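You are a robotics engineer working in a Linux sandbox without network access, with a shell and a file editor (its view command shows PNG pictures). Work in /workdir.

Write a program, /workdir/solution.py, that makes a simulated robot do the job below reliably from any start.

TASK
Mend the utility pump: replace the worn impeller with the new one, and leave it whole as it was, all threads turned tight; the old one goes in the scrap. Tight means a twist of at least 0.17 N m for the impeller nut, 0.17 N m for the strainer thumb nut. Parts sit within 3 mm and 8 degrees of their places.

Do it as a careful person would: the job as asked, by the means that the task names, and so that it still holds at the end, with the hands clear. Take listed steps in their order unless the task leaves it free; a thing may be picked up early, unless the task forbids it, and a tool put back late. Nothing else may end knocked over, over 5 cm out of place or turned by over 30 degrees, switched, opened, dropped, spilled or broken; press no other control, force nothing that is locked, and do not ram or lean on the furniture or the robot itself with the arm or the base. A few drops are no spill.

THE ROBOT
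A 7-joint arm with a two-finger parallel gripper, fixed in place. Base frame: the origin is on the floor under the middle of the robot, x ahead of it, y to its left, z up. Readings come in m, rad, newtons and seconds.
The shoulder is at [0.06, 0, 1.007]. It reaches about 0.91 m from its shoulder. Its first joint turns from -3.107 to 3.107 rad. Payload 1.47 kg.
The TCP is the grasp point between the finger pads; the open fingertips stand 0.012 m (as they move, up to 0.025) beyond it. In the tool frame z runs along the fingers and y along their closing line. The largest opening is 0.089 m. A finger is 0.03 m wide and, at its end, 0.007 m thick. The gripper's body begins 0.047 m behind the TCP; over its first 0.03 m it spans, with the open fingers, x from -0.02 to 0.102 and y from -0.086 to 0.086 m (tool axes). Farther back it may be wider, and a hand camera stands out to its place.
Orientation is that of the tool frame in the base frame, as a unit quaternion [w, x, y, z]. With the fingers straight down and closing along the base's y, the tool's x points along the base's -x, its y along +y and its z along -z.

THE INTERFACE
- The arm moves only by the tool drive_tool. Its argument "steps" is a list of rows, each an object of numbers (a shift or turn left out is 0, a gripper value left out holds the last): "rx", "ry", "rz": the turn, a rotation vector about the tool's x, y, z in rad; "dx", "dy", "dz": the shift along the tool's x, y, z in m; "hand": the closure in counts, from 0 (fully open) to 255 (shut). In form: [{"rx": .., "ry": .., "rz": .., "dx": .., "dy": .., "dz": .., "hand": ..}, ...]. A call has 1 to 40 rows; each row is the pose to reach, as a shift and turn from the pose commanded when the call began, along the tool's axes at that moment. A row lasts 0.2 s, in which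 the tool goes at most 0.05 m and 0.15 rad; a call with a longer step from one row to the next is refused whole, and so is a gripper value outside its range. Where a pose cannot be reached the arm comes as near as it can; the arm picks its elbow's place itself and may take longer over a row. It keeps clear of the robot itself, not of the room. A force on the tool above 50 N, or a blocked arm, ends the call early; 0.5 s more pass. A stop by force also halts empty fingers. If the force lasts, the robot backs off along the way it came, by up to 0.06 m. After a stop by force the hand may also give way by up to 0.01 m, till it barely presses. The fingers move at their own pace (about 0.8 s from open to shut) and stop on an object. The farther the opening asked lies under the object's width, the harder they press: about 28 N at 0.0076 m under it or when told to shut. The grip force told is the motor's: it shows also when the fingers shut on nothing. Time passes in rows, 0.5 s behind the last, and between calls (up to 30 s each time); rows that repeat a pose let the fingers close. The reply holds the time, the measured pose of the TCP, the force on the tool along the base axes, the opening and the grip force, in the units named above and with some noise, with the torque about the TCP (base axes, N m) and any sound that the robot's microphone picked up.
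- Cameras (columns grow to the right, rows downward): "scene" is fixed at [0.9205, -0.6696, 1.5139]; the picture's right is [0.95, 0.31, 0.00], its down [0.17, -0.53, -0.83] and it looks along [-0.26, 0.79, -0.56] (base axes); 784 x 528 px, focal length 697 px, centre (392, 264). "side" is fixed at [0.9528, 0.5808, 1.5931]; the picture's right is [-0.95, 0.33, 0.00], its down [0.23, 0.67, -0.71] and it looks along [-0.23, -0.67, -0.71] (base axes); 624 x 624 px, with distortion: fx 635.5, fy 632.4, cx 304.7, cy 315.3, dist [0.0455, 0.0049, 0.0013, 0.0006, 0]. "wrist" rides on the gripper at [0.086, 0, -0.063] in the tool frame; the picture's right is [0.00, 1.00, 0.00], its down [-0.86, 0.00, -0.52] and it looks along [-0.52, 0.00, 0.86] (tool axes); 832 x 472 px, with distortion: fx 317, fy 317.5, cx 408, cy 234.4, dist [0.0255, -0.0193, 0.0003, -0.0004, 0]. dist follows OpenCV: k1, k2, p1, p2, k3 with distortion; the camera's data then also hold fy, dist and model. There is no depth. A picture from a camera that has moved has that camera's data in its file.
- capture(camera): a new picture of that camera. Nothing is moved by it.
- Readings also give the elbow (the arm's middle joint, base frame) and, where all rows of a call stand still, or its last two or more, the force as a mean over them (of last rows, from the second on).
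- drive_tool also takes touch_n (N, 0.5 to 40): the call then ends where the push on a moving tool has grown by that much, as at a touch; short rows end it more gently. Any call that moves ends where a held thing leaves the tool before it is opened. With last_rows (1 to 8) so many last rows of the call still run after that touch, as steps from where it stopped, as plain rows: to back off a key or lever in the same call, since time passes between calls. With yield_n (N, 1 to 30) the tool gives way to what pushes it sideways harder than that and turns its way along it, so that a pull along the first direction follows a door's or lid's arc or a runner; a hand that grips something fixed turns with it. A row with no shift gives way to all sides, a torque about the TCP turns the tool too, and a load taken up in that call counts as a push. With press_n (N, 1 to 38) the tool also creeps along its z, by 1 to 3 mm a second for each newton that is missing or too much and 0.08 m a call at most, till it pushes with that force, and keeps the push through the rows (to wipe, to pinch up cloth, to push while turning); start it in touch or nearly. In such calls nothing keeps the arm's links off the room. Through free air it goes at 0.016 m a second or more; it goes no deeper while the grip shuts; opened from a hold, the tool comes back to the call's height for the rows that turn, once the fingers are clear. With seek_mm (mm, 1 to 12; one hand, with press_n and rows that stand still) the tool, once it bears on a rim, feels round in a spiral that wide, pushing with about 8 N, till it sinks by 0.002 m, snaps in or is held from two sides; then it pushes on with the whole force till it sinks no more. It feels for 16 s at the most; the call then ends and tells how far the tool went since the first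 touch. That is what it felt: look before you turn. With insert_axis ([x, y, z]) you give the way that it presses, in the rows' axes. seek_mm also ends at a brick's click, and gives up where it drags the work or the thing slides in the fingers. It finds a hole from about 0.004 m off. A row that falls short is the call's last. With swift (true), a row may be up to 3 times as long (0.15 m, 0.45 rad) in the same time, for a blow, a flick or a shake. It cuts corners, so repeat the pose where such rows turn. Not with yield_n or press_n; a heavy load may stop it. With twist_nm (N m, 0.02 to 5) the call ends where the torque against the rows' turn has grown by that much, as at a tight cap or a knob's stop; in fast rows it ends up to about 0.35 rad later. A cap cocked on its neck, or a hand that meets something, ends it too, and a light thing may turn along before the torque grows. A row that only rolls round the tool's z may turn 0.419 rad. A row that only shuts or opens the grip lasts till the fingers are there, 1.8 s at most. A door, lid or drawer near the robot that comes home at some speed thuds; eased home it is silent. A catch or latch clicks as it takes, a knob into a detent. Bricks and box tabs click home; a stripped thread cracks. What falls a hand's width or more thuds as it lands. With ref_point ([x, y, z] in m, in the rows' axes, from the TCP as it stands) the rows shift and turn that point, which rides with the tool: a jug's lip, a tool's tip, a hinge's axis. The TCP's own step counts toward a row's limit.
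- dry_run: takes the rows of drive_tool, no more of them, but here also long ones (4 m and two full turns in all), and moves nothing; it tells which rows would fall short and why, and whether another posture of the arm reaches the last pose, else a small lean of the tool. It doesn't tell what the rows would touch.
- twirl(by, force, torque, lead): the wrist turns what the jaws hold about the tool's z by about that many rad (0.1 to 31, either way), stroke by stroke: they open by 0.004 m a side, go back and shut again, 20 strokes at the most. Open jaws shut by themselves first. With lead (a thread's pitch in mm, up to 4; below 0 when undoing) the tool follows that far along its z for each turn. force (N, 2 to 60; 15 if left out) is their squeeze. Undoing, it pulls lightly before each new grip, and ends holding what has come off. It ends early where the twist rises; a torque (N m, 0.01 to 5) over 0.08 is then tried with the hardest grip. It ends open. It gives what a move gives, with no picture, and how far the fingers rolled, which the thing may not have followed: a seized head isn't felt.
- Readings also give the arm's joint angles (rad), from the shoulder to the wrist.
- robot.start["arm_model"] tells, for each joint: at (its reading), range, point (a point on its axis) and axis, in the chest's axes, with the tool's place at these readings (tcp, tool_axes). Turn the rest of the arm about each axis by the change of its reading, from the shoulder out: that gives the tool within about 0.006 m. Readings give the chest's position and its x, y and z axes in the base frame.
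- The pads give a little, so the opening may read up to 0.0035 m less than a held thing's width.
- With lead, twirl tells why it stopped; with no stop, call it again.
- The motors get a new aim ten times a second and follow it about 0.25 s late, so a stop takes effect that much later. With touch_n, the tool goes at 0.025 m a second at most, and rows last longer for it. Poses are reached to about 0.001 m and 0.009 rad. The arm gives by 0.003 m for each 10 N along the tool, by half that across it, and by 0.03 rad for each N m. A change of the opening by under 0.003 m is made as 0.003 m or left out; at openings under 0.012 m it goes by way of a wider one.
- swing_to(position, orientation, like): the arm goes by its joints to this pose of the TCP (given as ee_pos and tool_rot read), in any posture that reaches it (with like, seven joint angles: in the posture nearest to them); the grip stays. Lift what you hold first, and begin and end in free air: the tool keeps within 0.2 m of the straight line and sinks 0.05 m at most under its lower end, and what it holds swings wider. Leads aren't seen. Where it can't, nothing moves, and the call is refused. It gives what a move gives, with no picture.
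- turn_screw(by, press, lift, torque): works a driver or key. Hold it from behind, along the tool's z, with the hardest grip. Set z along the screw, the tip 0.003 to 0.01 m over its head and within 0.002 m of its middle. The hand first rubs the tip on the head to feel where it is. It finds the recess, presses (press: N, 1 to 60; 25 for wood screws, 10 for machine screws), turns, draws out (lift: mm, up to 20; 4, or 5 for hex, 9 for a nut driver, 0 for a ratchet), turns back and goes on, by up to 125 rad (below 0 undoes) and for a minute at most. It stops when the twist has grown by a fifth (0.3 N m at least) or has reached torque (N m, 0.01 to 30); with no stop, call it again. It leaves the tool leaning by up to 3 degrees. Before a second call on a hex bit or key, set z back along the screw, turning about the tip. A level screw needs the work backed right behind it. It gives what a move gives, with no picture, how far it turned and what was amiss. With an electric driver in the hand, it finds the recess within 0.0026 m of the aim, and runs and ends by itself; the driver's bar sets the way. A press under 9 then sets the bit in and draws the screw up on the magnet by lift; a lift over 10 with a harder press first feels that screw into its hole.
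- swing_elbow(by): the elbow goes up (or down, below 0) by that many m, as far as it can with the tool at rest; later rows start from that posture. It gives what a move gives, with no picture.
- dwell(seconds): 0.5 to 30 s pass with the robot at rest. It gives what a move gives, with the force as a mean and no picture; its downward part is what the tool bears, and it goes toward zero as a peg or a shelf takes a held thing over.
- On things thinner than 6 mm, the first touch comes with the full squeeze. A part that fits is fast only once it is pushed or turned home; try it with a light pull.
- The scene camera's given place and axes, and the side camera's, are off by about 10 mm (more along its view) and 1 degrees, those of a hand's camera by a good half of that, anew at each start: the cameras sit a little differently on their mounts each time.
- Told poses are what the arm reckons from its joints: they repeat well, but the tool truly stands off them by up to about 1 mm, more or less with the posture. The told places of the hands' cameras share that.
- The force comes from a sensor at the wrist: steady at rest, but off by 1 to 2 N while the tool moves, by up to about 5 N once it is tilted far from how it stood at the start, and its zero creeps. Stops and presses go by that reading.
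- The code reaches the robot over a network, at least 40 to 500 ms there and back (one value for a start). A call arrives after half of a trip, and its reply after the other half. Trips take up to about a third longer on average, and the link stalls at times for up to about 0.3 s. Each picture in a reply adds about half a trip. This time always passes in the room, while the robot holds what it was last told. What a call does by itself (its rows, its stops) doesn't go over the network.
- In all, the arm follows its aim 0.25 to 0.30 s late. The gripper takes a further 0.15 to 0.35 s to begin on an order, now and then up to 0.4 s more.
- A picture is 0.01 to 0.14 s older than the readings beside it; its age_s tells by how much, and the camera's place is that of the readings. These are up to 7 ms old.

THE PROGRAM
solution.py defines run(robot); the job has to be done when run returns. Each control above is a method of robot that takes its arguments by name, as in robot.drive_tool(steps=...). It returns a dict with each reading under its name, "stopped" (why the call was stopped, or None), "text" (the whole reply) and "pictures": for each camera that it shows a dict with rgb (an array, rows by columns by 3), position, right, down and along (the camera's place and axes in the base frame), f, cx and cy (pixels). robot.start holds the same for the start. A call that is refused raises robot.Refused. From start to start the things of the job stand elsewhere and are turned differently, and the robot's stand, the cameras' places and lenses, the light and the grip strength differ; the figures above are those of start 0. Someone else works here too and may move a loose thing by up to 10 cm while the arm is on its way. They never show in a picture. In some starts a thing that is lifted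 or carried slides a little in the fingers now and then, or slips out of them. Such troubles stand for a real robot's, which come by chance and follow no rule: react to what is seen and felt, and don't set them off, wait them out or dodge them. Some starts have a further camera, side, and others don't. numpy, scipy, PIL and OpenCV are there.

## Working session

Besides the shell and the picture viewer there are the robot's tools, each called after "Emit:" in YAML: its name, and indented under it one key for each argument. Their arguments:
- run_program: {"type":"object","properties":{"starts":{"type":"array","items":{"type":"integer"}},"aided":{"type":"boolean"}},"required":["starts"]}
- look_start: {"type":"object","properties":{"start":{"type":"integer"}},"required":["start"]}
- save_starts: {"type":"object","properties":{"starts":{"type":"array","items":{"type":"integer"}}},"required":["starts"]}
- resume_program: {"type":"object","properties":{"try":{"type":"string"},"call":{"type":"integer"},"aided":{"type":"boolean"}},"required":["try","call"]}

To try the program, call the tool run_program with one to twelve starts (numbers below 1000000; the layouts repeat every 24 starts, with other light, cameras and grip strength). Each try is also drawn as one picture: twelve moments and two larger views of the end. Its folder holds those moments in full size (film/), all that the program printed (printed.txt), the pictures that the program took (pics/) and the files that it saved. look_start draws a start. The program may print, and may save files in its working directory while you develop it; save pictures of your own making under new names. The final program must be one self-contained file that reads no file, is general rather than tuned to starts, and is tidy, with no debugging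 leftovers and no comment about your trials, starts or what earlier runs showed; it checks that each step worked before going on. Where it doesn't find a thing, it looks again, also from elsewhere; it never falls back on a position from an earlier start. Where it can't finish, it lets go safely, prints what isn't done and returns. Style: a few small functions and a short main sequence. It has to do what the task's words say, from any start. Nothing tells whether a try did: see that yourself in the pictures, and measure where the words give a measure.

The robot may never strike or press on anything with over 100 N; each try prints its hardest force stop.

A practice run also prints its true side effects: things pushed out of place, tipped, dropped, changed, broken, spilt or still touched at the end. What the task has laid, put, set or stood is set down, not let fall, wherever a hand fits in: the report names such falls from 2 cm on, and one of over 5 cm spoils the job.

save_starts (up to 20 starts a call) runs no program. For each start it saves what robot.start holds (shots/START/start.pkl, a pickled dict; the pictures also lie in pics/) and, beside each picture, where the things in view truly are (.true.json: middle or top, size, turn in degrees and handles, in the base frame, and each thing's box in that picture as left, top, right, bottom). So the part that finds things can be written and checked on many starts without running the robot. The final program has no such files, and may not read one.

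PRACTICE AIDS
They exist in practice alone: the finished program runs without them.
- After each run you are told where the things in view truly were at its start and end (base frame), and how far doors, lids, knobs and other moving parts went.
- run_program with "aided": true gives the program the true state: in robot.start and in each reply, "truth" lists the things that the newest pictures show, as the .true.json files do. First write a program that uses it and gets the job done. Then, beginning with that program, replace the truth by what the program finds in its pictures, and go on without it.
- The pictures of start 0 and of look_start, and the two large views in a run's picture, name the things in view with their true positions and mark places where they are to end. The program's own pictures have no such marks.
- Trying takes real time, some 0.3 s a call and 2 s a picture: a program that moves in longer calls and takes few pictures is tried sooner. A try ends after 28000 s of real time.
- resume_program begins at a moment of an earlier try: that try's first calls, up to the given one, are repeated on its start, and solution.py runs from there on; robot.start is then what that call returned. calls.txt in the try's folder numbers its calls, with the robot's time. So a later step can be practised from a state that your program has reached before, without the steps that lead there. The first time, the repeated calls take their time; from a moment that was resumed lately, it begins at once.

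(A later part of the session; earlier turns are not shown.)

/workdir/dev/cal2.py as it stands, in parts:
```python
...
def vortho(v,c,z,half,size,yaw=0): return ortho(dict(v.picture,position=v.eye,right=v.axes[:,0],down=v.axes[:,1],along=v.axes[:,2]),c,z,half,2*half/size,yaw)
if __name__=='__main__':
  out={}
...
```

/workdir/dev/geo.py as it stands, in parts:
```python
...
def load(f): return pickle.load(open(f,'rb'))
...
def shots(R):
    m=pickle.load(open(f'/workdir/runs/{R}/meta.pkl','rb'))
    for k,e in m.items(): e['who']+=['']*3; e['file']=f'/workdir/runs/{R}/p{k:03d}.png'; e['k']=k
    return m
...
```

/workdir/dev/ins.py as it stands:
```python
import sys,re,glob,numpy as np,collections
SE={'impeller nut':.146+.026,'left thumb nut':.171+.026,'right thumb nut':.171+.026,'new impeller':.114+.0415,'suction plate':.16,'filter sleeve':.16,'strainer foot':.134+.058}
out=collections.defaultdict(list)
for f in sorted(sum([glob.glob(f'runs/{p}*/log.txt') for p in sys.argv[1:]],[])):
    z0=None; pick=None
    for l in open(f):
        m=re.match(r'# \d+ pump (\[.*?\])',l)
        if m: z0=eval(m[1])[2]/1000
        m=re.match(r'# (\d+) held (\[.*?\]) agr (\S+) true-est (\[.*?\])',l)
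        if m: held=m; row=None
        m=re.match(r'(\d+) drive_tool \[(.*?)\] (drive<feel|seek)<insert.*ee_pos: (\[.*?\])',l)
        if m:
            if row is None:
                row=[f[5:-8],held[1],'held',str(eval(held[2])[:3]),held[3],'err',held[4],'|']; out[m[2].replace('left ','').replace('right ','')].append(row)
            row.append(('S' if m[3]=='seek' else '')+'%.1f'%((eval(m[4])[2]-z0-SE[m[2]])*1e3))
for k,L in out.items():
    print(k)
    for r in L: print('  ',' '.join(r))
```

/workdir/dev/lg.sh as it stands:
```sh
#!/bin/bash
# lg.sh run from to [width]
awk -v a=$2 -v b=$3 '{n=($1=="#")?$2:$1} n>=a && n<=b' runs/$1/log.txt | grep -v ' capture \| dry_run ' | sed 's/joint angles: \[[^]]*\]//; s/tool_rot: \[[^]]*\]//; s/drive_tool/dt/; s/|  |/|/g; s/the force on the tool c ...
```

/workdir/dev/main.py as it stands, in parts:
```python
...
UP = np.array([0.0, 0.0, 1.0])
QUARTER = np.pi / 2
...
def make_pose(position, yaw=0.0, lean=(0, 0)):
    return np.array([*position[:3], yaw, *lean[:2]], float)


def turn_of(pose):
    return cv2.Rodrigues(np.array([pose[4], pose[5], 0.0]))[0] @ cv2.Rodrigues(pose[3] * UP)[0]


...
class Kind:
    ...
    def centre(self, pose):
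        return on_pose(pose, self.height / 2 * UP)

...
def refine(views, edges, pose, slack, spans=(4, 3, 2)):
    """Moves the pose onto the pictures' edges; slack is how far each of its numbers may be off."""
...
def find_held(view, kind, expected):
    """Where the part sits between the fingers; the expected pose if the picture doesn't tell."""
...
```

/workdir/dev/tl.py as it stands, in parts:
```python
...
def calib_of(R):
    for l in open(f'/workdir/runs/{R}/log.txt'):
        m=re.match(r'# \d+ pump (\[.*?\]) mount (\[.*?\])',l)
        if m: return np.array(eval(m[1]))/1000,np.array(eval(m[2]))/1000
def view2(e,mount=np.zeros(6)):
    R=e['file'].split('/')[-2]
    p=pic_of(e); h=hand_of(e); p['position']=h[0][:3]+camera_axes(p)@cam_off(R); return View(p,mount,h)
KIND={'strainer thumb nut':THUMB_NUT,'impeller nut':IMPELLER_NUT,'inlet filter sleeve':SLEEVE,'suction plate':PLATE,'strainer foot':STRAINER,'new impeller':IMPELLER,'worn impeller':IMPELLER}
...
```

```bash
cd /workdir; python dev/ins.py 017; grep -h "^# [0-9]* held" runs/017_*/log.txt | cut -c1-200
```

```text
new impeller
   017_start27 175 held [-0.9, -0.7, -0.7] 0.55 err [0.5, 0.6, 0.6] | 0.2
   017_start28 253 held [-0.1, 0.1, -0.3] 0.58 err [-0.6, 1.0, -0.4] | -0.0
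   017_start29 164 held [0.3, -0.6, 1.4] 0.55 err [-1.6, 1.1, -0.3] | -1.7
   017_start32 184 held [-0.2, -0.2, -0.6] 0.54 err [-0.6, 0.7, 0.2] | 0.5
   017_start33 181 held [-0.4, -0.7, -0.4] 0.55 err [1.3, 0.5, 0.5] | 0.1
   017_start35 180 held [-1.0, 0.3, -0.0] 0.58 err [1.4, -0.2, -0.4] | -0.7
   017_start36 189 held [-0.4, -1.8, -1.4] 0.55 err [-0.3, 0.7, 0.1] | 8.0 6.8 S0.5
   017_start38 197 held [-1.4, -1.3, -0.3] 0.53 err [-1.6, 0.7, -0.3] | -0.2
   017_start41 163 held [-1.2, 0.1, -0.0] 0.56 err [-0.3, -0.6, -0.9] | 0.3
   017_start42 165 held [-0.0, 0.1, 0.9] 0.53 err [0.6, 0.6, 0.6] | -0.9
   017_start46 169 held [-1.1, -0.8, -0.9] 0.58 err [-0.1, 1.0, 0.7] | 0.2
impeller nut
   017_start27 194 held [-0.2, -0.2, -1.0] 0.63 err [0.0, 0.5, -0.4] | 0.7
   017_start28 272 held [0.6, 0.2, 0.5] 0.64 err [-1.3, -0.3, -1.8] | 0.6
   017_start29 183 held [0.2, -0.6, -0.0] 0.65 err [-0.9, 0.5, -1.3] | 0.0
   017_start32 203 held [0.4, 0.5, 0.9] 0.67 err [-1.9, -1.1, -0.9] | 0.3
   017_start33 200 held [-0.5, -0.5, 0.6] 0.57 err [0.3, -0.3, -0.1] | -0.4
   017_start35 199 held [-0.4, 0.5, 0.0] 0.66 err [0.8, -0.7, -1.4] | 0.6
   017_start36 210 held [0.1, -0.5, -0.5] 0.51 err [-0.3, 1.2, -0.7] | -0.1
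   017_start38 216 held [0.0, 0.5, 1.2] 0.60 err [-1.5, -0.7, -1.5] | 0.0
   017_start41 182 held [-0.4, 0.1, 0.3] 0.68 err [0.3, 0.2, -0.9] | 0.2
   017_start42 184 held [-0.2, -0.5, 0.1] 0.61 err [0.6, -0.1, -0.0] | 2.1
   017_start46 188 held [-1.7, -1.0, -0.7] 0.78 err [0.9, 0.9, 1.4] | 3.0
suction plate
   017_start27 218 held [0.2, -0.4, 0.5] 0.58 err [-0.2, 0.0, 0.2] | -0.4
   017_start28 296 held [0.4, 0.4, 0.1] 0.60 err [-0.8, -0.6, -0.7] | 0.6
   017_start29 230 held [0.1, -0.3, -0.2] 0.69 err [-1.6, 0.5, -1.4] | 0.3
   017_start32 264 held [0.1, -0.3, -0.1] 0.64 err [-1.2, -1.0, -0.4] | 0.6
   017_start33 224 held [-0.0, 0.1, 0.0] 0.59 err [1.3, -0.5, 0.3] | 0.3
   017_start35 223 held [-0.2, 0.2, 0.1] 0.63 err [-0.2, -1.6, -1.1] | 0.0
   017_start36 234 held [0.2, -0.1, -0.3] 0.72 err [0.1, -0.1, 0.0] | 0.3
   017_start38 240 held [-0.5, 0.2, -4.1] 0.54 err [-1.6, -1.0, -0.7] | 4.5
   017_start41 206 held [0.1, 0.1, 0.6] 0.69 err [-0.1, 0.2, -0.8] | -0.2
   017_start42 221 held [0.1, -0.1, -0.7] 0.59 err [0.7, -0.2, -0.2] | 1.1
filter sleeve
   017_start27 238 held [-0.7, -0.8, 0.2] 0.65 err [-0.1, 0.8, -1.3] | -0.1
   017_start28 316 held [-0.2, -0.1, 0.3] 0.54 err [-0.7, -0.1, -1.1] | 0.1
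   017_start29 250 held [0.2, -0.4, 0.2] 0.71 err [-0.9, -0.3, -0.5] | 0.0
   017_start32 284 held [-0.4, -0.7, -0.3] 0.56 err [0.3, -0.2, 0.4] | 0.0
   017_start33 244 held [-0.5, -0.4, -0.5] 0.65 err [1.1, 0.5, 1.3] | 0.7
   017_start35 243 held [-0.5, 0.2, 0.3] 0.62 err [0.5, -1.1, 0.7] | 15.4 13.4 S-4.3
   017_start36 254 held [0.2, -0.2, -0.6] 0.70 err [-0.0, -0.1, 0.8] | 0.1
   017_start38 260 held [-0.5, 0.2, 0.2] 0.55 err [-0.6, -0.5, -0.6] | -0.1
   017_start41 227 held [0.1, -0.0, 6.2] 0.85 err [0.2, -0.7, 0.4] | -3.9
   017_start42 241 held [-0.2, -0.1, 0.2] 0.61 err [1.4, -0.9, -0.3] | -0.1
strainer foot
   017_start27 258 held [0.6, 0.1, 0.6] 0.80 err [0.1, 0.2, 0.1] | -0.3
   017_start28 336 held [0.6, 0.1, 1.3] 0.80 err [-1.3, -0.6, -1.6] | -0.9
   017_start29 270 held [0.5, -0.2, 0.1] 0.85 err [-0.3, -0.7, -0.2] | 0.0
   017_start32 304 held [1.1, -0.1, -0.3] 0.81 err [-0.2, 0.0, 0.6] | 1.1
   017_start33 264 held [0.6, 0.3, 0.5] 0.80 err [-0.1, 0.2, -0.4] | 0.1
   017_start35 274 held [-0.5, 0.0, -3.1] 0.85 err [0.4, -1.2, -1.4] | 3.3
   017_start36 274 held [0.2, -0.7, -0.6] 0.83 err [1.0, 0.2, 1.9] | 0.4
   017_start38 280 held [-0.2, -0.4, -7.2] 0.79 err [-1.4, -0.4, -0.2] | 7.6
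   017_start41 247 held [-0.2, -0.1, 0.1] 0.86 err [0.2, 0.1, -0.6] | 0.4
   017_start42 261 held [-0.2, -0.3, 0.8] 0.80 err [1.3, -0.6, -0.2] | -0.3
thumb nut
   017_start27 278 held [0.3, 0.2, -0.5] 0.67 err [-1.1, 0.4, -0.4] | 0.5
   017_start27 302 held [0.0, 0.3, 0.8] 0.72 err [0.1, 0.1, 0.0] | -0.3
   017_start28 356 held [0.5, 0.4, 0.6] 0.75 err [-1.2, -0.3, -0.9] | 0.1
   017_start28 380 held [0.2, 0.2, 0.7] 0.66 err [-0.7, -0.9, -0.7] | -0.3
   017_start29 290 held [-0.5, -0.8, 0.6] 0.73 err [-0.5, -0.3, -0.6] | 0.2
   017_start29 314 held [-0.2, -0.4, -0.4] 0.66 err [0.2, -0.7, -0.7] | 0.5
   017_start32 324 held [-1.2, -1.2, -0.9] 0.71 err [1.2, 1.0, 1.3] | 5.5 5.5 S-0.2
   017_start32 351 held [-0.3, -0.2, 0.4] 0.77 err [-0.2, 0.5, -0.1] | 0.0
   017_start33 284 held [0.0, -0.1, 0.4] 0.64 err [-0.2, -0.4, -0.4] | -0.3
   017_start33 308 held [-0.7, -0.5, 0.8] 0.63 err [-0.1, 0.4, -0.3] | 4.6 -0.6
   017_start35 294 held [-0.6, 0.8, -0.1] 0.68 err [0.1, -1.4, -1.2] | 1.0
   017_start35 318 held [-0.3, 0.2, 0.2] 0.77 err [0.4, -1.6, -1.8] | 0.6
   017_start36 294 held [-0.5, -0.9, -0.3] 0.84 err [-0.2, -0.3, 0.3] | 0.2
   017_start36 319 held [-0.3, -0.9, -0.2] 0.62 err [0.9, 0.7, 1.2] | -0.5
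   017_start38 300 held [-0.5, 0.6, 0.1] 0.69 err [-1.0, -0.3, -1.7] | 0.3
   017_start38 325 held [0.5, 0.8, 0.4] 0.69 err [-1.5, -0.3, -1.9] | 0.1
   017_start41 267 held [-0.9, 0.0, 0.6] 0.73 err [-0.8, -0.1, -0.5] | 0.2
   017_start41 291 held [-0.2, -0.0, 0.3] 0.74 err [0.3, -0.1, -0.7] | 0.2
   017_start42 282 held [-0.0, -0.4, -0.5] 0.79 err [1.3, 0.2, 0.1] | 1.1
   017_start42 306 held [-0.0, -0.3, 1.6] 0.65 err [1.3, -1.0, -1.4] | 0.0
# 175 held [-0.9, -0.7, -0.7, -13.2, 1.5, 14.6] agr 0.55 true-est [0.5, 0.6, 0.6] tilt 0
# 194 held [-0.2, -0.2, -1.0, 0.0, 0.9, 7.3] agr 0.63 true-est [0.0, 0.5, -0.4] tilt 1
# 218 held [0.2, -0.4, 0.5, 3.0, -14.0, 6.8] agr 0.58 true-est [-0.2, 0.0, 0.2] tilt 0
# 238 held [-0.7, -0.8, 0.2, 0.0, -9.3, 18.5] agr 0.65 true-est [-0.1, 0.8, -1.3] tilt 0
# 258 held [0.6, 0.1, 0.6, -2.8, -2.8, 1.0] agr 0.80 true-est [0.1, 0.2, 0.1] tilt 0
# 278 held [0.3, 0.2, -0.5, 0.0, 2.7, 1.1] agr 0.67 true-est [-1.1, 0.4, -0.4] tilt 1
# 302 held [0.0, 0.3, 0.8, 0.0, -5.6, 48.4] agr 0.72 true-est [0.1, 0.1, 0.0] tilt 1
# 253 held [-0.1, 0.1, -0.3, -3.6, 9.6, -8.0] agr 0.58 true-est [-0.6, 1.0, -0.4] tilt 1
# 272 held [0.6, 0.2, 0.5, 0.0, -9.8, 8.5] agr 0.64 true-est [-1.3, -0.3, -1.8] tilt 1
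# 296 held [0.4, 0.4, 0.1, 2.9, 8.0, 7.5] agr 0.60 true-est [-0.8, -0.6, -0.7] tilt 1
# 316 held [-0.2, -0.1, 0.3, 0.0, -9.8, 22.3] agr 0.54 true-est [-0.7, -0.1, -1.1] tilt 0
# 336 held [0.6, 0.1, 1.3, -0.9, -3.8, -2.9] agr 0.80 true-est [-1.3, -0.6, -1.6] tilt 0
# 356 held [0.5, 0.4, 0.6, 0.0, -34.8, 32.0] agr 0.75 true-est [-1.2, -0.3, -0.9] tilt 1
# 380 held [0.2, 0.2, 0.7, 0.0, -1.7, 11.9] agr 0.66 true-est [-0.7, -0.9, -0.7] tilt 0
# 164 held [0.3, -0.6, 1.4, 115.9, 1.7, 5.9] agr 0.55 true-est [-1.6, 1.1, -0.3] tilt 1
# 183 held [0.2, -0.6, -0.0, 0.0, -3.5, 3.1] agr 0.65 true-est [-0.9, 0.5, -1.3] tilt 0
# 230 held [0.1, -0.3, -0.2, 5.4, -8.0, 10.3] agr 0.69 true-est [-1.6, 0.5, -1.4] tilt 0
# 250 held [0.2, -0.4, 0.2, 0.0, -5.7, 1.6] agr 0.71 true-est [-0.9, -0.3, -0.5] tilt 0
# 270 held [0.5, -0.2, 0.1, -0.1, -2.7, -2.6] agr 0.85 true-est [-0.3, -0.7, -0.2] tilt 0
# 290 held [-0.5, -0.8, 0.6, 0.0, -13.4, 11.7] agr 0.73 true-est [-0.5, -0.3, -0.6] tilt 0
# 314 held [-0.2, -0.4, -0.4, 0.0, -1.3, 17.0] agr 0.66 true-est [0.2, -0.7, -0.7] tilt 0
# 184 held [-0.2, -0.2, -0.6, -31.8, 3.4, -5.2] agr 0.54 true-est [-0.6, 0.7, 0.2] tilt 0
# 203 held [0.4, 0.5, 0.9, 0.0, -5.2, 6.5] agr 0.67 true-est [-1.9, -1.1, -0.9] tilt 0
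# 264 held [0.1, -0.3, -0.1, 0.8, -12.7, 7.1] agr 0.64 true-est [-1.2, -1.0, -0.4] tilt 0
# 284 held [-0.4, -0.7, -0.3, 0.0, -13.0, 5.3] agr 0.56 true-est [0.3, -0.2, 0.4] tilt 0
# 304 held [1.1, -0.1, -0.3, 1.2, -11.8, -11.1] agr 0.81 true-est [-0.2, 0.0, 0.6] tilt 1
# 324 held [-1.2, -1.2, -0.9, 0.0, -17.5, 32.7] agr 0.71 true-est [1.2, 1.0, 1.3] tilt 0
# 351 held [-0.3, -0.2, 0.4, 0.0, -25.5, 31.8] agr 0.77 true-est [-0.2, 0.5, -0.1] tilt 0
# 181 held [-0.4, -0.7, -0.4, -31.0, 0.1, -7.5] agr 0.55 true-est [1.3, 0.5, 0.5] tilt 1
# 200 held [-0.5, -0.5, 0.6, 0.0, -1.7, 4.3] agr 0.57 true-est [0.3, -0.3, -0.1] tilt 1
# 224 held [-0.0, 0.1, 0.0, -2.0, -1.0, 12.2] agr 0.59 true-est [1.3, -0.5, 0.3] tilt 0
# 244 held [-0.5, -0.4, -0.5, 0.0, 3.1, 16.4] agr 0.65 true-est [1.1, 0.5, 1.3] tilt 1
# 264 held [0.6, 0.3, 0.5, -6.6, 7.3, -11.0] agr 0.80 true-est [-0.1, 0.2, -0.4] tilt 1
# 284 held [0.0, -0.1, 0.4, 0.0, -2.2, 2.0] agr 0.64 true-est [-0.2, -0.4, -0.4] tilt 0
# 308 held [-0.7, -0.5, 0.8, 0.0, 0.7, 20.4] agr 0.63 true-est [-0.1, 0.4, -0.3] tilt 0
# 180 held [-1.0, 0.3, -0.0, -9.5, 1.6, 0.1] agr 0.58 true-est [1.4, -0.2, -0.4] tilt 1
# 199 held [-0.4, 0.5, 0.0, 0.0, -6.1, 15.4] agr 0.66 true-est [0.8, -0.7, -1.4] tilt 0
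# 223 held [-0.2, 0.2, 0.1, -1.1, -6.4, 11.9] agr 0.63 true-est [-0.2, -1.6, -1.1] tilt 0
# 243 held [-0.5, 0.2, 0.3, 0.0, -10.6, 5.3] agr 0.62 true-est [0.5, -1.1, 0.7] tilt 0
# 274 held [-0.5, 0.0, -3.1, 0.0, -2.9, 0.2] agr 0.85 true-est [0.4, -1.2, -1.4] tilt 0
# 294 held [-0.6, 0.8, -0.1, 0.0, 0.8, 26.3] agr 0.68 true-est [0.1, -1.4, -1.2] tilt 1
# 318 held [-0.3, 0.2, 0.2, 0.0, -15.7, 11.0] agr 0.77 true-est [0.4, -1.6, -1.8] tilt 1
# 189 held [-0.4, -1.8, -1.4, -9.0, 4.9, -11.8] agr 0.55 true-est [-0.3, 0.7, 0.1] tilt 1
# 210 held [0.1, -0.5, -0.5, 0.0, 0.9, -1.0] agr 0.51 true-est [-0.3, 1.2, -0.7] tilt 1
# 234 held [0.2, -0.1, -0.3, -3.8, -3.1, 12.8] agr 0.72 true-est [0.1, -0.1, 0.0] tilt 0
# 254 held [0.2, -0.2, -0.6, 0.0, -1.8, 17.7] agr 0.70 true-est [-0.0, -0.1, 0.8] tilt 1
# 274 held [0.2, -0.7, -0.6, 4.3, -7.0, -0.5] agr 0.83 true-est [1.0, 0.2, 1.9] tilt 0
# 294 held [-0.5, -0.9, -0.3, 0.0, -24.8, 24.5] agr 0.84 true-est [-0.2, -0.3, 0.3] tilt 0
# 319 held [-0.3, -0.9, -0.2, 0.0, -13.0, 10.1] agr 0.62 true-est [0.9, 0.7, 1.2] tilt 0
# 197 held [-1.4, -1.3, -0.3, -4.6, 0.2, -1.8] agr 0.53 true-est [-1.6, 0.7, -0.3] tilt 0
# 216 held [0.0, 0.5, 1.2, 0.0, -3.3, 8.5] agr 0.60 true-est [-1.5, -0.7, -1.5] tilt 0
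# 240 held [-0.5, 0.2, -4.1, -0.3, -9.1, 8.3] agr 0.54 true-est [-1.6, -1.0, -0.7] tilt 0
# 260 held [-0.5, 0.2, 0.2, 0.0, -2.0, 11.9] agr 0.55 true-est [-0.6, -0.5, -0.6] tilt 0
# 280 held [-0.2, -0.4, -7.2, -3.9, -5.7, -2.2] agr 0.79 true-est [-1.4, -0.4, -0.2] tilt 0
# 300 held [-0.5, 0.6, 0.1, 0.0, -2.7, 32.6] agr 0.69 true-est [-1.0, -0.3, -1.7] tilt 0
# 325 held [0.5, 0.8, 0.4, 0.0, -10.8, 8.3] agr 0.69 true-est [-1.5, -0.3, -1.9] tilt 1
# 163 held [-1.2, 0.1, -0.0, -6.7, -1.5, 3.5] agr 0.56 true-est [-0.3, -0.6, -0.9] tilt 0
# 182 held [-0.4, 0.1, 0.3, 0.0, -0.1, 7.2] agr 0.68 true-est [0.3, 0.2, -0.9] tilt 0
# 206 held [0.1, 0.1, 0.6, -0.5, 0.3, 4.4] agr 0.69 true-est [-0.1, 0.2, -0.8] tilt 0
# 227 held [0.1, -0.0, 6.2, 0.0, -3.3, 3.7] agr 0.85 true-est [0.2, -0.7, 0.4] tilt 0
# 247 held [-0.2, -0.1, 0.1, -0.4, -2.6, 8.6] agr 0.86 true-est [0.2, 0.1, -0.6] tilt 0
# 267 held [-0.9, 0.0, 0.6, 0.0, -0.5, 33.0] agr 0.73 true-est [-0.8, -0.1, -0.5] tilt 0
# 291 held [-0.2, -0.0, 0.3, 0.0, -1.4, 25.0] agr 0.74 true-est [0.3, -0.1, -0.7] tilt 1
# 165 held [-0.0, 0.1, 0.9, -26.5, 4.3, 2.8] agr 0.53 true-est [0.6, 0.6, 0.6] tilt 0
# 184 held [-0.2, -0.5, 0.1, 0.0, -5.4, 2.6] agr 0.61 true-est [0.6, -0.1, -0.0] tilt 1
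# 221 held [0.1, -0.1, -0.7, -0.9, -6.2, -7.0] agr 0.59 true-est [0.7, -0.2, -0.2] tilt 0
# 241 held [-0.2, -0.1, 0.2, 0.0, -9.5, 10.0] agr 0.61 true-est [1.4, -0.9, -0.3] tilt 0
# 261 held [-0.2, -0.3, 0.8, 7.6, -2.1, 2.8] agr 0.80 true-est [1.3, -0.6, -0.2] tilt 0
# 282 held [-0.0, -0.4, -0.5, 0.0, -36.5, -2.8] agr 0.79 true-est [1.3, 0.2, 0.1] tilt 1
# 306 held [-0.0, -0.3, 1.6, 0.0, -21.8, -0.0] agr 0.65 true-est [1.3, -1.0, -1.4] tilt 1
# 169 held [-1.1, -0.8, -0.9, 45.3, 4.7, 17.3] agr 0.58 true-est [-0.1, 1.0, 0.7] tilt 0
# 188 held [-1.7, -1.0, -0.7, 0.0, -2.7, 31.2] agr 0.78 true-est [0.9, 0.9, 1.4] tilt 1
```

```bash
cd /workdir; cat dev/tl.py; cat dev/ins.py; dev/lg.sh 017_start46 176 200 260
```

```text
import time, re
from geo import *
from main import *
import main
np.set_printoptions(precision=2,suppress=True,linewidth=200)
def hand_of(e):
    r=e['read']; a=Arm.__new__(Arm); a.held=None; a.note(r); return a.pose,a.width
_off={}
def cam_off(R):
    if R not in _off:
        import os
        f=f'/workdir/runs/{R}/start.pkl'
        st=load(f if os.path.exists(f) else f'/workdir/shots/{int(R.split("start")[1])}/start.pkl')
        c=st['pictures']['wrist']; _off[R]=(c['position']-np.array(st['ee_pos']))@camera_axes(c)
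    return _off[R]
def calib_of(R):
    for l in open(f'/workdir/runs/{R}/log.txt'):
        m=re.match(r'# \d+ pump (\[.*?\]) mount (\[.*?\])',l)
        if m: return np.array(eval(m[1]))/1000,np.array(eval(m[2]))/1000
def view2(e,mount=np.zeros(6)):
    R=e['file'].split('/')[-2]
    p=pic_of(e); h=hand_of(e); p['position']=h[0][:3]+camera_axes(p)@cam_off(R); return View(p,mount,h)
KIND={'strainer thumb nut':THUMB_NUT,'impeller nut':IMPELLER_NUT,'inlet filter sleeve':SLEEVE,'suction plate':PLATE,'strainer foot':STRAINER,'new impeller':IMPELLER,'worn impeller':IMPELLER}
def tpose(t): return make_pose(np.array(t['centre'])-KIND[t['name']].height/2*UP,np.radians(t['yaw']))
def overlay(view,edges,pose,size=300,half=None,text=''):
    rows,px,n=facing(view,edges,pose)
    c=view.project(pose[:3]) if not len(px) else (px.min(0)+px.max(0))/2
    half=half or (max(np.ptp(px,axis=0).max()*0.7,25) if len(px) else 100)
    im=crop(view.picture['rgb'],c,half,size); im=(255*(im/max(np.percentile(im,99),40)).clip(0,1)**0.7).astype(np.uint8)
    for p in (px-c)*size/2/half+size/2: cv2.circle(im,(int(p[0]*8),int(p[1]*8)),8,(0,255,0),-1,cv2.LINE_AA,3)
    cv2.putText(im,text,(2,12),0,.4,(255,0,0))
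    return im
RUNS=sorted(g.split('/')[-1] for g in glob.glob('/workdir/runs/013_*'))
def bench_of(R,e):
    pump,mount=calib_of(R); b=Bench(pump); mine={}
    for t in e['truth']:
        if t['name'] in KIND:
            k=KIND[t['name']]; p=tpose(t)
            if t['tilt']>170: p=k.resting(p,0,(np.pi,0))
            part=Part(t['name'],k,b.pose((0,0,.1)),p); part.t=t; b.parts.append(part)
        if t['name']=='scrap': b.tray=make_pose(at_height(t['top'],pump[2]),np.radians(t.get('yaw',0)))
    return b,mount
import os
def _cal(R):
    c=_calib0(R)
    return c if c is not None else _calib0('013_start'+R.split('start')[1])
_calib0=calib_of; calib_of=_cal
_off0=cam_off
def cam_off(R):
    st=load(f'/workdir/runs/{R}/start.pkl') if os.path.exists(f'/workdir/runs/{R}/start.pkl') else {}
    return _off0(R if 'wrist' in st.get('pictures',{}) and _calib0(R) is not None else '013_start'+R.split('start')[1])
def pair(v,k,p,text='',half=0.02):
    d=np.linalg.norm(v.eye-p[:3]); c=v.project(k.centre(p)); half=v.picture['f']*half/d*1.1
    im=crop(v.picture['rgb'],c,half,230); im=(255*(im/max(np.percentile(im,99),40)).clip(0,1)**0.7).astype(np.uint8); raw=im.copy()
    for q in (facing(v,k.edges,p)[1]-c)*115/half+115: cv2.circle(im,(int(q[0]*8),int(q[1]*8)),8,(0,255,0),-1,cv2.LINE_AA,3)
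    cv2.putText(im,text,(2,12),0,.4,(255,0,0)); return [raw,im]
import sys,re,glob,numpy as np,collections
SE={'impeller nut':.146+.026,'left thumb nut':.171+.026,'right thumb nut':.171+.026,'new impeller':.114+.0415,'suction plate':.16,'filter sleeve':.16,'strainer foot':.134+.058}
out=collections.defaultdict(list)
for f in sorted(sum([glob.glob(f'runs/{p}*/log.txt') for p in sys.argv[1:]],[])):
    z0=None; pick=None
    for l in open(f):
        m=re.match(r'# \d+ pump (\[.*?\])',l)
        if m: z0=eval(m[1])[2]/1000
        m=re.match(r'# (\d+) held (\[.*?\]) agr (\S+) true-est (\[.*?\])',l)
        if m: held=m; row=None
        m=re.match(r'(\d+) drive_tool \[(.*?)\] (drive<feel|seek)<insert.*ee_pos: (\[.*?\])',l)
        if m:
            if row is None:
                row=[f[5:-8],held[1],'held',str(eval(held[2])[:3]),held[3],'err',held[4],'|']; out[m[2].replace('left ','').replace('right ','')].append(row)
            row.append(('S' if m[3]=='seek' else '')+'%.1f'%((eval(m[4])[2]-z0-SE[m[2]])*1e3))
for k,L in out.items():
    print(k)
    for r in L: print('  ',' '.join(r))
176 dt [impeller nut] move<travel<look_at<locate  :: t: 885.1 | [0.4841, 0.3133, 0.9777] | force: [-0.2, -0.4, 0.4] |  width: 0.0384 | force: 0.0 | 
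# 177 confirm ok at [484.8, 314.1, 869.7] y-45 t0@-90 :: 0.69 [484.3, 314.3, 869.7] y-45 t0@-90 / 0.47 [483.4, 313.7, 883.7] y-45 t180@-90 true-est [-0.3, -0.3, 0.3] tilt 0
# 178 choose impeller nut cost 0.00 crowd 0.00 [484.3, 314.3, 895.7] y45 t0@-90 regrip None
179 dt [impeller nut] move<travel<reach_for  :: t: 886.8 | [0.4842, 0.3149, 0.966] | force: [0.0, -0.3, 0.5] |  width: 0.0384 | force: 0.0 | 
180 dt [impeller nut] feel<reach_for  :: t: 887.7 | [0.4845, 0.3139, 0.9658] | force: [-0.3, -0.3, -0.1] |  width: 0.0384 | force: 0.1 | 
# 181 confirm ok at [484.3, 314.3, 869.7] y-45 t0@-90 :: 0.64 [484.3, 314.5, 869.7] y-45 t0@-90 / 0.40 [483.0, 313.4, 883.7] y-45 t180@-90 true-est [-0.3, -0.5, 0.3] tilt 0
182 dt [impeller nut] feel<reach_for  :: t: 890.7 | [0.4846, 0.3143, 0.9207] | force: [0.0, -0.6, 0.4] |  width: 0.0384 | force: 0.1 | 
# 183 confirm ok at [484.3, 314.5, 869.7] y-45 t0@-90 :: 0.74 [484.5, 314.0, 869.7] y-45 t0@-90 / 0.52 [474.9, 305.6, 880.4] y-45 t77@41 true-est [-0.5, 0.0, 0.3] tilt 0
184 dt [impeller nut] feel<reach_for  :: t: 892.9 | [0.4845, 0.3149, 0.8958] | force: [-0.3, 0.1, 0.1] |  width: 0.0384 | force: 0.1 | 
185 dt [impeller nut] set_fingers<take  :: t: 894.4 | [0.4845, 0.3149, 0.8954] | force: [-0.5, -0.5, 0.3] |  width: 0.02 | force: 27.8 | 
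186 dt [impeller nut] move<rise<travel<insert  :: t: 896.2 | [0.4842, 0.3145, 0.9784] | force: [0.0, -0.6, -0.3] |  width: 0.02 | force: 28.0 | 
187 dt [impeller nut] move<travel<insert<fit  :: t: 897.5 | [0.5246, 0.3531, 0.9773] | force: [-0.1, -0.5, 0.0] |  width: 0.02 | force: 28.5 | 
# 188 held [-1.7, -1.0, -0.7, 0.0, -2.7, 31.2] agr 0.78 true-est [0.9, 0.9, 1.4] tilt 1
189 dt [impeller nut] move<insert<fit  :: t: 898.9 | [0.5248, 0.3545, 0.9778] | force: [-0.3, -0.5, 0.0] |  width: 0.02 | force: 27.5 | 
190 dt [impeller nut] feel<insert<fit  :: t: 902.5 | [0.5253, 0.3544, 0.9147] | force: [-0.6, -0.8, 0.2] |  width: 0.02 | force: 27.4 | stopped in row 2: touch
191 dt [impeller nut] set_fingers<fit  :: t: 904.1 | [0.5254, 0.3545, 0.9149] | force: [-0.2, -0.6, 0.1] |  width: 0.0372 | force: 0.1 | 
192 dt [impeller nut] move<tighten<fit  :: t: 905.0 | [0.5238, 0.3535, 0.913] | force: [0.1, -0.6, 0.0] |  width: 0.0372 | force: 0.1 | 
193 twirl [impeller nut] twirl<tighten<fit {'by': 31, 'lead': 1.0, 'force': 30, 'torque': 0.25} :: t: 946.5 | [0.5236, 0.3534, 0.9116] | force: [0.2, -0.4, 0.3] |  width: 0.0112 | force: 0.1 | fingers rolled: 3.491 | strokes: 5 | stopped: it turns too hard, or
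# 193 tighten FALSE impeller nut
194 dt [impeller nut] move<rise<travel<look_at  :: t: 948.1 | [0.5237, 0.3534, 0.9791] | force: [-0.3, -0.3, 0.1] |  width: 0.0112 | force: 0.1 | 
195 dt [impeller nut] move<travel<look_at<locate  :: t: 949.8 | [0.5238, 0.3534, 0.9802] | force: [-0.2, -0.5, 0.1] |  width: 0.0112 | force: 0.0 | 
# 196 confirm NONE at [523.7, 353.4, 879.7] y-45 t0@-90 :: 0.43 [528.4, 357.1, 879.7] y-45 t0@-90 / 0.45 [526.8, 356.1, 893.7] y-45 t180@-90 true-est [0.3, -0.4, -18.7] tilt 4
197 dt [impeller nut] set_fingers<hunt<locate  :: t: 952.2 | [0.5239, 0.3532, 0.9805] | force: [-0.2, -0.2, 0.3] |  width: 0.0876 | force: 0.0 | 
198 dt [impeller nut] move<travel<look_at<suspects  :: t: 954.3 | [0.5235, 0.3541, 0.9796] | force: [-0.2, -0.7, 0.3] |  width: 0.0876 | force: 0.1 | 
200 dt [impeller nut] move<travel<look_at<inspect  :: t: 960.1 | [0.6147, 0.2286, 0.9227] | force: [-0.6, -0.1, 0.3] |  width: 0.0876 | force: 0.1 | 
```

```bash
cd /workdir/dev; cat geo.py | head -60; cat > t_held.py <<'EOF'
from tl import *
import sys
from multiprocessing import Pool
def job(R):
    pump,mount=calib_of(R); out=[]
    M=load(f'/workdir/runs/{R}/meta.pkl')
    for n,e in M.items():
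        if 'insert' not in e['who'] or 'park' in e['who']: continue
        e=dict(e,file=f'/workdir/runs/{R}/p{n:03d}.png')
        name=e['part'].replace('left ','strainer ').replace('right ','strainer ').replace('filter','inlet filter'); kind=KIND[name]
        v=view2(e,mount); h=v.hand[0]
        exp=make_pose(h[:3]-kind.hold*UP,h[3]-QUARTER)
        T=[t for t in e['truth'] if t['name']==name]
        if not T: continue
        t=min(T,key=lambda t:np.linalg.norm(np.array(t['centre'])-kind.centre(exp))); true=np.array(t['centre'])
        P=[t for t in e['truth'] if 'pump' in t['name']]
        if not P: continue
        pe=np.array(P[0].get('centre',P[0].get('top')))
        a=find_held(v,kind,exp)
        slack=[0.002,0.002,0,0.03*bool(kind.period),0.01,0.01]
        b=refine([v],kind.edges,exp,slack,(8,5,3,2))
        slack=[0.002,0.002,0,0.03*bool(kind.period),0.0,0.0]
        c=refine([v],kind.edges,exp,slack,(8,5,3,2))
        turn=turn_of(make_pose(UP,h[3]))
        out.append((R,n,name,[((true-kind.centre(p))@turn)*1e3 for p in (a,b,c,exp)],(pe-pump[:3])@turn*1e3,(a-exp)[2]*1e3))
    return out
if __name__=='__main__':
    Rs=sorted(g.split('/')[-1] for g in glob.glob('/workdir/runs/017_*'))
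    rows=sum(Pool(6).map(job,Rs),[])
    import pickle; pickle.dump(rows,open('/tmp/held.pkl','wb'))
    for R,n,name,errs,pe,dz in rows:
        if 'nut' in name: print(R[4:],n,name[:12],*[e[:2].round(1) for e in errs],'pump',pe.round(1),'dz %.1f'%dz)
EOF
python t_held.py; python - <<'EOF'
import pickle
M=pickle.load(open('/workdir/runs/017_start46/meta.pkl','rb'))
for t in M[188]['truth']: print(t)
EOF
```

```text
import numpy as np, cv2, pickle
def K(pic): return np.array([[pic['f'],0,pic['cx']],[0,pic.get('fy',pic['f']),pic['cy']],[0,0,1.]])
def D(pic): return np.array(pic.get('dist',np.zeros(5)),float)
def RC(pic): return np.array([pic['right'],pic['down'],pic['along']],float)
def proj(pic,P):
    P=np.asarray(P,float); Q=(P.reshape(-1,3)-pic['position'])@RC(pic).T
    x=Q[:,0]/Q[:,2]; y=Q[:,1]/Q[:,2]; k1,k2,p1,p2,k3=D(pic); r=x*x+y*y
    g=1+k1*r+k2*r*r+k3*r**3
    X=x*g+2*p1*x*y+p2*(r+2*x*x); Y=y*g+p1*(r+2*y*y)+2*p2*x*y
    o=np.stack([pic['f']*X+pic['cx'],pic.get('fy',pic['f'])*Y+pic['cy']],1)
    o[(Q[:,2]<=0)|(r>3)]=-1e4
    return o.reshape(P.shape[:-1]+(2,))
def ortho(pic,c,z,half,res,yaw=0):
    n=int(2*half/res); a=(np.arange(n)-n/2+.5)*res
    U,V=np.meshgrid(a,-a); u=np.array([np.cos(yaw),np.sin(yaw),0]); v=np.array([-np.sin(yaw),np.cos(yaw),0])
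    P=np.array([c[0],c[1],z])+U[...,None]*u+V[...,None]*v
    m=proj(pic,P).astype(np.float32)
    return cv2.remap(pic['rgb'],m[...,0],m[...,1],cv2.INTER_CUBIC)
def load(f): return pickle.load(open(f,'rb'))
import glob
from scipy.spatial.transform import Rotation
def shots(R):
    m=pickle.load(open(f'/workdir/runs/{R}/meta.pkl','rb'))
    for k,e in m.items(): e['who']+=['']*3; e['file']=f'/workdir/runs/{R}/p{k:03d}.png'; e['k']=k
    return m
def pic_of(e): return dict(e['pic'],rgb=cv2.imread(e['file'])[...,::-1].copy())
def tile(ims,cols,out='/tmp/a.png'):
    h=max(i.shape[0] for i in ims); w=max(i.shape[1] for i in ims); rows=-(-len(ims)//cols)
    M=np.zeros((rows*h,cols*w,3),np.uint8)
    for k,i in enumerate(ims): M[k//cols*h:k//cols*h+i.shape[0],k%cols*w:k%cols*w+i.shape[1]]=i
    cv2.imwrite(out,M[...,::-1])
def crop(im,c,half,size):
    M=np.array([[size/2/half,0,size/2-c[0]*size/2/half],[0,size/2/half,size/2-c[1]*size/2/half]])
    return cv2.warpAffine(im,M,(size,size),flags=cv2.INTER_CUBIC)
start27 194 impeller nut [-0.2  0.4] [-0.7  0.4] [-0.7  0.4] [0.1 0.2] pump [ 201.5 -163.   133.1] dz -0.5
start27 278 strainer thu [-0.6  1.1] [-1.1  1.1] [-1.1  1.1] [-0.2  0.9] pump [ 201.5 -163.   133.1] dz -0.5
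start27 302 strainer thu [0.1 0. ] [ 1. -0.] [0.7 0.1] [0.7 0. ] pump [ 200.8 -163.9  133.1] dz 0.8
start28 272 impeller nut [-1.1  0.7] [-0.5  0.7] [-0.7  0.7] [-0.5  0.4] pump [ 234.9 -322.5  132.8] dz 0.6
start28 356 strainer thu [-1.   0.7] [-0.3  0.7] [-0.4  0.7] [-0.   0.6] pump [ 234.9 -322.5  132.8] dz 0.6
start29 183 impeller nut [-0.3  1.1] [-0.4  1.1] [-0.4  1.1] [-0.5  0.5] pump [ 248.6 -238.7  132.9] dz -0.1
start29 290 strainer thu [-0.5  0.2] [0.1 0.2] [-0.1  0.1] [-1.3 -0.1] pump [ 248.  -239.4  132.9] dz 0.5
start29 314 strainer thu [-0.4 -0.6] [-0.9 -0.6] [-0.9 -0.5] [-0.7 -0.9] pump [ 249.  -238.3  132.9] dz -0.4
start32 203 impeller nut [-2.2  0.6] [-0.9  0.5] [-1.1  0.5] [-1.4  0.6] pump [ 259.1 -318.3  133.2] dz 1.0
start32 324 strainer thu [ 0.9 -0.2] [ 0.5 -0.3] [ 0.2 -0.1] [ 0.1 -0.3] pump [ 258.5 -318.7  133.2] dz -0.4
start33 200 impeller nut [ 0.1 -0.4] [ 0.6 -0.4] [ 0.6 -0.3] [-0.7 -0.4] pump [ 271.5 -182.7  133.5] dz 0.6
start33 284 strainer thu [-0.4 -0.1] [ 0.  -0.1] [-0.  -0.1] [-0.5 -0.2] pump [ 271.9 -182.   133.5] dz 0.4
start33 308 strainer thu [0.3 0.4] [1.1 0.3] [0.9 0.5] [-0.5  0.3] pump [ 271.9 -182.   133.5] dz 0.8
start35 199 impeller nut [ 0.1 -1.1] [ 0.2 -1.1] [ 0.1 -1.1] [ 0.2 -0.5] pump [ 248.1 -297.9  132.7] dz 0.0
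start35 294 strainer thu [-0.7 -1. ] [-1. -1.] [-1.1 -0.9] [-0.6 -0.2] pump [ 248.8 -297.2  132.7] dz -0.3
start36 294 strainer thu [-0.2 -0.1] [-0.7 -0.2] [-0.9 -0.2] [-1.1 -0.4] pump [ 219.3 -376.5  133.2] dz -0.4
start38 216 impeller nut [-1.5  0.5] [0.  0.3] [-0.2  0.4] [-1.1  0.8] pump [ 217.4 -336.9  132.6] dz 1.3
start38 300 strainer thu [-1.   0.5] [-0.8  0.5] [-1.   0.6] [-0.7  1.1] pump [ 217.4 -336.9  132.6] dz 0.1
start41 182 impeller nut [0.3 0.2] [0.5 0.2] [0.5 0.2] [-0.1  0.3] pump [ 259.6 -279.1  132.9] dz 0.3
start41 267 strainer thu [-0.8 -0.1] [-0.2 -0.1] [-0.3 -0.1] [-1.4 -0.1] pump [ 260.1 -278.6  132.9] dz 0.5
start41 291 strainer thu [ 0.3 -0.1] [ 0.6 -0.1] [ 0.4 -0.1] [ 0.3 -0.1] pump [ 261.3 -277.6  132.9] dz 0.2
start42 184 impeller nut [-0.1 -0.6] [ 0.1 -0.6] [ 0.  -0.7] [-0.5 -0.4] pump [ 232.7 -248.   133.6] dz 0.2
start42 282 strainer thu [ 0.2 -1.3] [-0.3 -1.3] [-0.5 -1.3] [ 0.1 -1.3] pump [ 232.7 -248.   133.6] dz -0.5
start42 306 strainer thu [-1.  -1.3] [ 0.8 -1.3] [ 0.3 -1.4] [-1.1 -1.3] pump [ 230.6 -250.   133.6] dz 1.7
start46 188 impeller nut [0.8 0.1] [0.6 0.2] [0.4 0.2] [-0.5  0.4] pump [ 238.8 -241.   133.3] dz -0.2
{'name': 'new impeller', 'centre': [0.524, 0.353, 0.867], 'size': [0.067, 0.07, 0.026], 'yaw': -103.0, 'tilt': 0, 'foot_top_z': [0.854, 0.88]}
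{'name': 'suction plate', 'centre': [0.56, 0.093, 0.751], 'size': [0.14, 0.14, 0.022], 'yaw': -45.0, 'tilt': 0, 'foot_top_z': [0.74, 0.762]}
{'name': 'inlet filter sleeve', 'centre': [0.432, 0.485, 0.752], 'size': [0.057, 0.057, 0.024], 'yaw': -15.0, 'tilt': 0, 'foot_top_z': [0.74, 0.764]}
{'name': 'strainer foot', 'centre': [0.287, 0.432, 0.763], 'size': [0.14, 0.14, 0.047], 'yaw': -45.0, 'tilt': 0, 'foot_top_z': [0.74, 0.787]}
{'name': 'impeller nut', 'centre': [0.524, 0.353, 0.959], 'size': [0.02, 0.02, 0.014], 'yaw': -45.0, 'tilt': 1, 'foot_top_z': [0.952, 0.966]}
{'name': 'strainer thumb nut', 'centre': [0.616, 0.222, 0.747], 'size': [0.022, 0.022, 0.014], 'yaw': -15.0, 'tilt': 0, 'foot_top_z': [0.74, 0.754]}
{'name': 'strainer thumb nut', 'centre': [0.564, 0.211, 0.747], 'size': [0.022, 0.022, 0.014], 'yaw': 75.0, 'tilt': 0, 'foot_top_z': [0.74, 0.754]}
{'name': 'worn impeller', 'centre': [0.728, 0.177, 0.757], 'size': [0.067, 0.07, 0.026], 'yaw': 90.0, 'tilt': 0, 'foot_top_z': [0.744, 0.77]}
{'name': 'scrap', 'top': [0.728, 0.177, 0.744], 'size': [0.12, 0.11], 'yaw': -45.0}
{'name': 'scrap tray', 'centre': [0.728, 0.177, 0.752], 'size': [0.13, 0.12, 0.025], 'yaw': -45.0, 'tilt': 0, 'foot_top_z': [0.74, 0.765]}
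{'name': 'pump leaflet', 'centre': [0.863, 0.352, 0.873], 'size': [0.42, 0.193, 0.265], 'yaw': -34.0, 'tilt': 0, 'foot_top_z': [0.74, 1.005]}
```

```bash
cd /workdir; grep -h "seek<" runs/*/log.txt | sed 's/joint angles: \[[^]]*\]//; s/tool_rot: \[[^]]*\]//; s/torque: \[[^]]*\] |//' | cut -c1-420; dev/lg.sh 017_start42 183 192 330; grep -h "^193 " runs/017_start46/log.txt | cut -c300-900
```

```text
223 drive_tool [filter sleeve] seek<insert<fit<handle {'press_n': 8, 'seek_mm': 3} :: t: 1079.7 | ee_pos: [0.52, -0.2177, 0.8953] |  | force: [1.2, -2.3, 7.3] |  grip_width: 0.0568 | grip_force: 16.3 |  | the tool went since the first touch: [-0.0022, 0.0022, -0.004]
197 drive_tool [suction plate] seek<insert<fit<handle {'press_n': 8, 'seek_mm': 3} :: t: 1066.5 | ee_pos: [0.5949, 0.3546, 0.905] |  | force: [-8.7, -2.2, 7.3] |  grip_width: 0.0389 | grip_force: 28.3 |  | the tool went since the first touch: [0.0007, 0.0009, -0.0017]
254 drive_tool [right thumb nut] seek<insert<fit<handle {'press_n': 8, 'seek_mm': 3} :: t: 1119.9 | ee_pos: [0.4702, -0.1759, 0.938] |  | force: [0.6, 0.1, 0.6] |  grip_width: 0.022 | grip_force: 28.5 |  | the tool went since the first touch: [-0.0013, -0.0001, -0.0059] | stopped in row 3: it sank and bears again, or is held from two sides; the commanded pose is now the measured one
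215 drive_tool [filter sleeve] seek<insert<fit<handle {'press_n': 8, 'seek_mm': 3} :: t: 1046.3 | ee_pos: [0.5209, -0.0709, 0.8997] |  | force: [0.0, 1.1, 0.4] |  grip_width: 0.0572 | grip_force: 23.0 |  | the tool went since the first touch: [-0.0003, -0.0002, -0.0159] | stopped in row 3: it sank and bears again, or is held from two sides; the commanded pose is now the measured one
185 drive_tool [impeller nut] seek<insert<fit<handle {'press_n': 8, 'seek_mm': 3} :: t: 880.5 | ee_pos: [0.4729, -0.2198, 0.9078] |  | force: [-0.7, -0.3, 2.0] |  grip_width: 0.0203 | grip_force: 28.0 |  | the tool went since the first touch: [0.0028, 0.0005, -0.0102] | stopped in row 3: it sank and bears again, or is held from two sides; the commanded pose is now the measured one
328 drive_tool [right thumb nut] seek<insert<fit<handle {'press_n': 8, 'seek_mm': 3} :: t: 1250.2 | ee_pos: [0.4921, 0.3136, 0.9366] |  | force: [-0.8, 0.3, -0.5] |  grip_width: 0.022 | grip_force: 27.3 |  | the tool went since the first touch: [-0.0011, -0.0009, -0.0059] | stopped in row 3: it sank and bears again, or is held from two sides; the commanded pose is now the measured one
247 drive_tool [filter sleeve] seek<insert<fit<handle {'press_n': 8, 'seek_mm': 3} :: t: 1152.0 | ee_pos: [0.4877, 0.3918, 0.896] |  | force: [-1.1, 0.1, 2.4] |  grip_width: 0.0567 | grip_force: 16.3 |  | the tool went since the first touch: [-0.0016, 0.0016, -0.0038] | stopped in row 3: it sank and bears again, or is held from two sides; the commanded pose is now the measured one
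193 drive_tool [new impeller] seek<insert<fit<handle {'press_n': 8, 'seek_mm': 3} :: t: 918.5 | ee_pos: [0.5582, 0.2487, 0.8958] |  | force: [0.4, -0.1, -0.4] |  grip_width: 0.0204 | grip_force: 27.5 |  | the tool went since the first touch: [-0.0008, -0.0009, -0.0003] | stopped in row 3: it sank and bears again, or is held from two sides; the commanded pose is now the measured one
183 dt [impeller nut] move<travel<insert<fit  :: t: 920.2 | [0.1696, 0.5205, 0.9779] | force: [0.4, 0.1, -0.1] |  width: 0.02 | force: 28.5 | 
# 184 held [-0.2, -0.5, 0.1, 0.0, -5.4, 2.6] agr 0.61 true-est [0.6, -0.1, -0.0] tilt 1
185 dt [impeller nut] move<insert<fit  :: t: 922.0 | [0.1695, 0.52, 0.9775] | force: [0.8, 0.1, -0.7] |  width: 0.02 | force: 27.9 | 
186 dt [impeller nut] feel<insert<fit  :: t: 925.9 | [0.1693, 0.5204, 0.9135] | force: [0.6, 0.1, 0.1] |  width: 0.02 | force: 27.3 | stopped in row 2: touch
187 dt [impeller nut] set_fingers<fit  :: t: 927.5 | [0.1691, 0.5206, 0.9138] | force: [0.1, 0.5, -0.1] |  width: 0.0371 | force: 0.0 | 
188 dt [impeller nut] move<tighten<fit  :: t: 928.7 | [0.169, 0.5206, 0.9127] | force: [0.2, 0.4, 0.0] |  width: 0.0371 | force: 0.2 | 
189 twirl [impeller nut] twirl<tighten<fit {'by': 31, 'lead': 1.0, 'force': 30, 'torque': 0.25} :: t: 993.6 | [0.17, 0.5198, 0.91] | force: [0.5, 0.3, -0.3] |  width: 0.0316 | force: 0.0 | fingers rolled: 18.5 | strokes: 7
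190 twirl [impeller nut] twirl<tighten<fit {'by': 31, 'lead': 1.0, 'force': 30, 'torque': 0.25} :: t: 1057.0 | [0.1696, 0.5206, 0.9065] | force: [0.8, 0.4, -0.1] |  width: 0.0313 | force: 0.1 | fingers rolled: 15.708 | strokes: 6
191 twirl [impeller nut] twirl<tighten<fit {'by': 31, 'lead': 1.0, 'force': 30, 'torque': 0.25} :: t: 1090.9 | [0.17, 0.5195, 0.9053] | force: [-0.1, 0.4, 0.3] |  width: 0.0313 | force: 0.0 | fingers rolled: 3.176 | strokes: 4 | stopped: the twist at the wrist rose to the torque asked for
192 dt [impeller nut] move<rise<search<is_seen  :: t: 1092.6 | [0.1694, 0.519, 0.9848] | force: [0.7, 0.0, -0.2] |  width: 0.0313 | force: 0.0 | 
es: [0.473, 0.436, 0.211, 1.63, -0.093, 1.089, 0.527] | fingers rolled: 3.491 | strokes: 5 | stopped: it turns too hard, or the strokes slip, at about 0.14 N m
```

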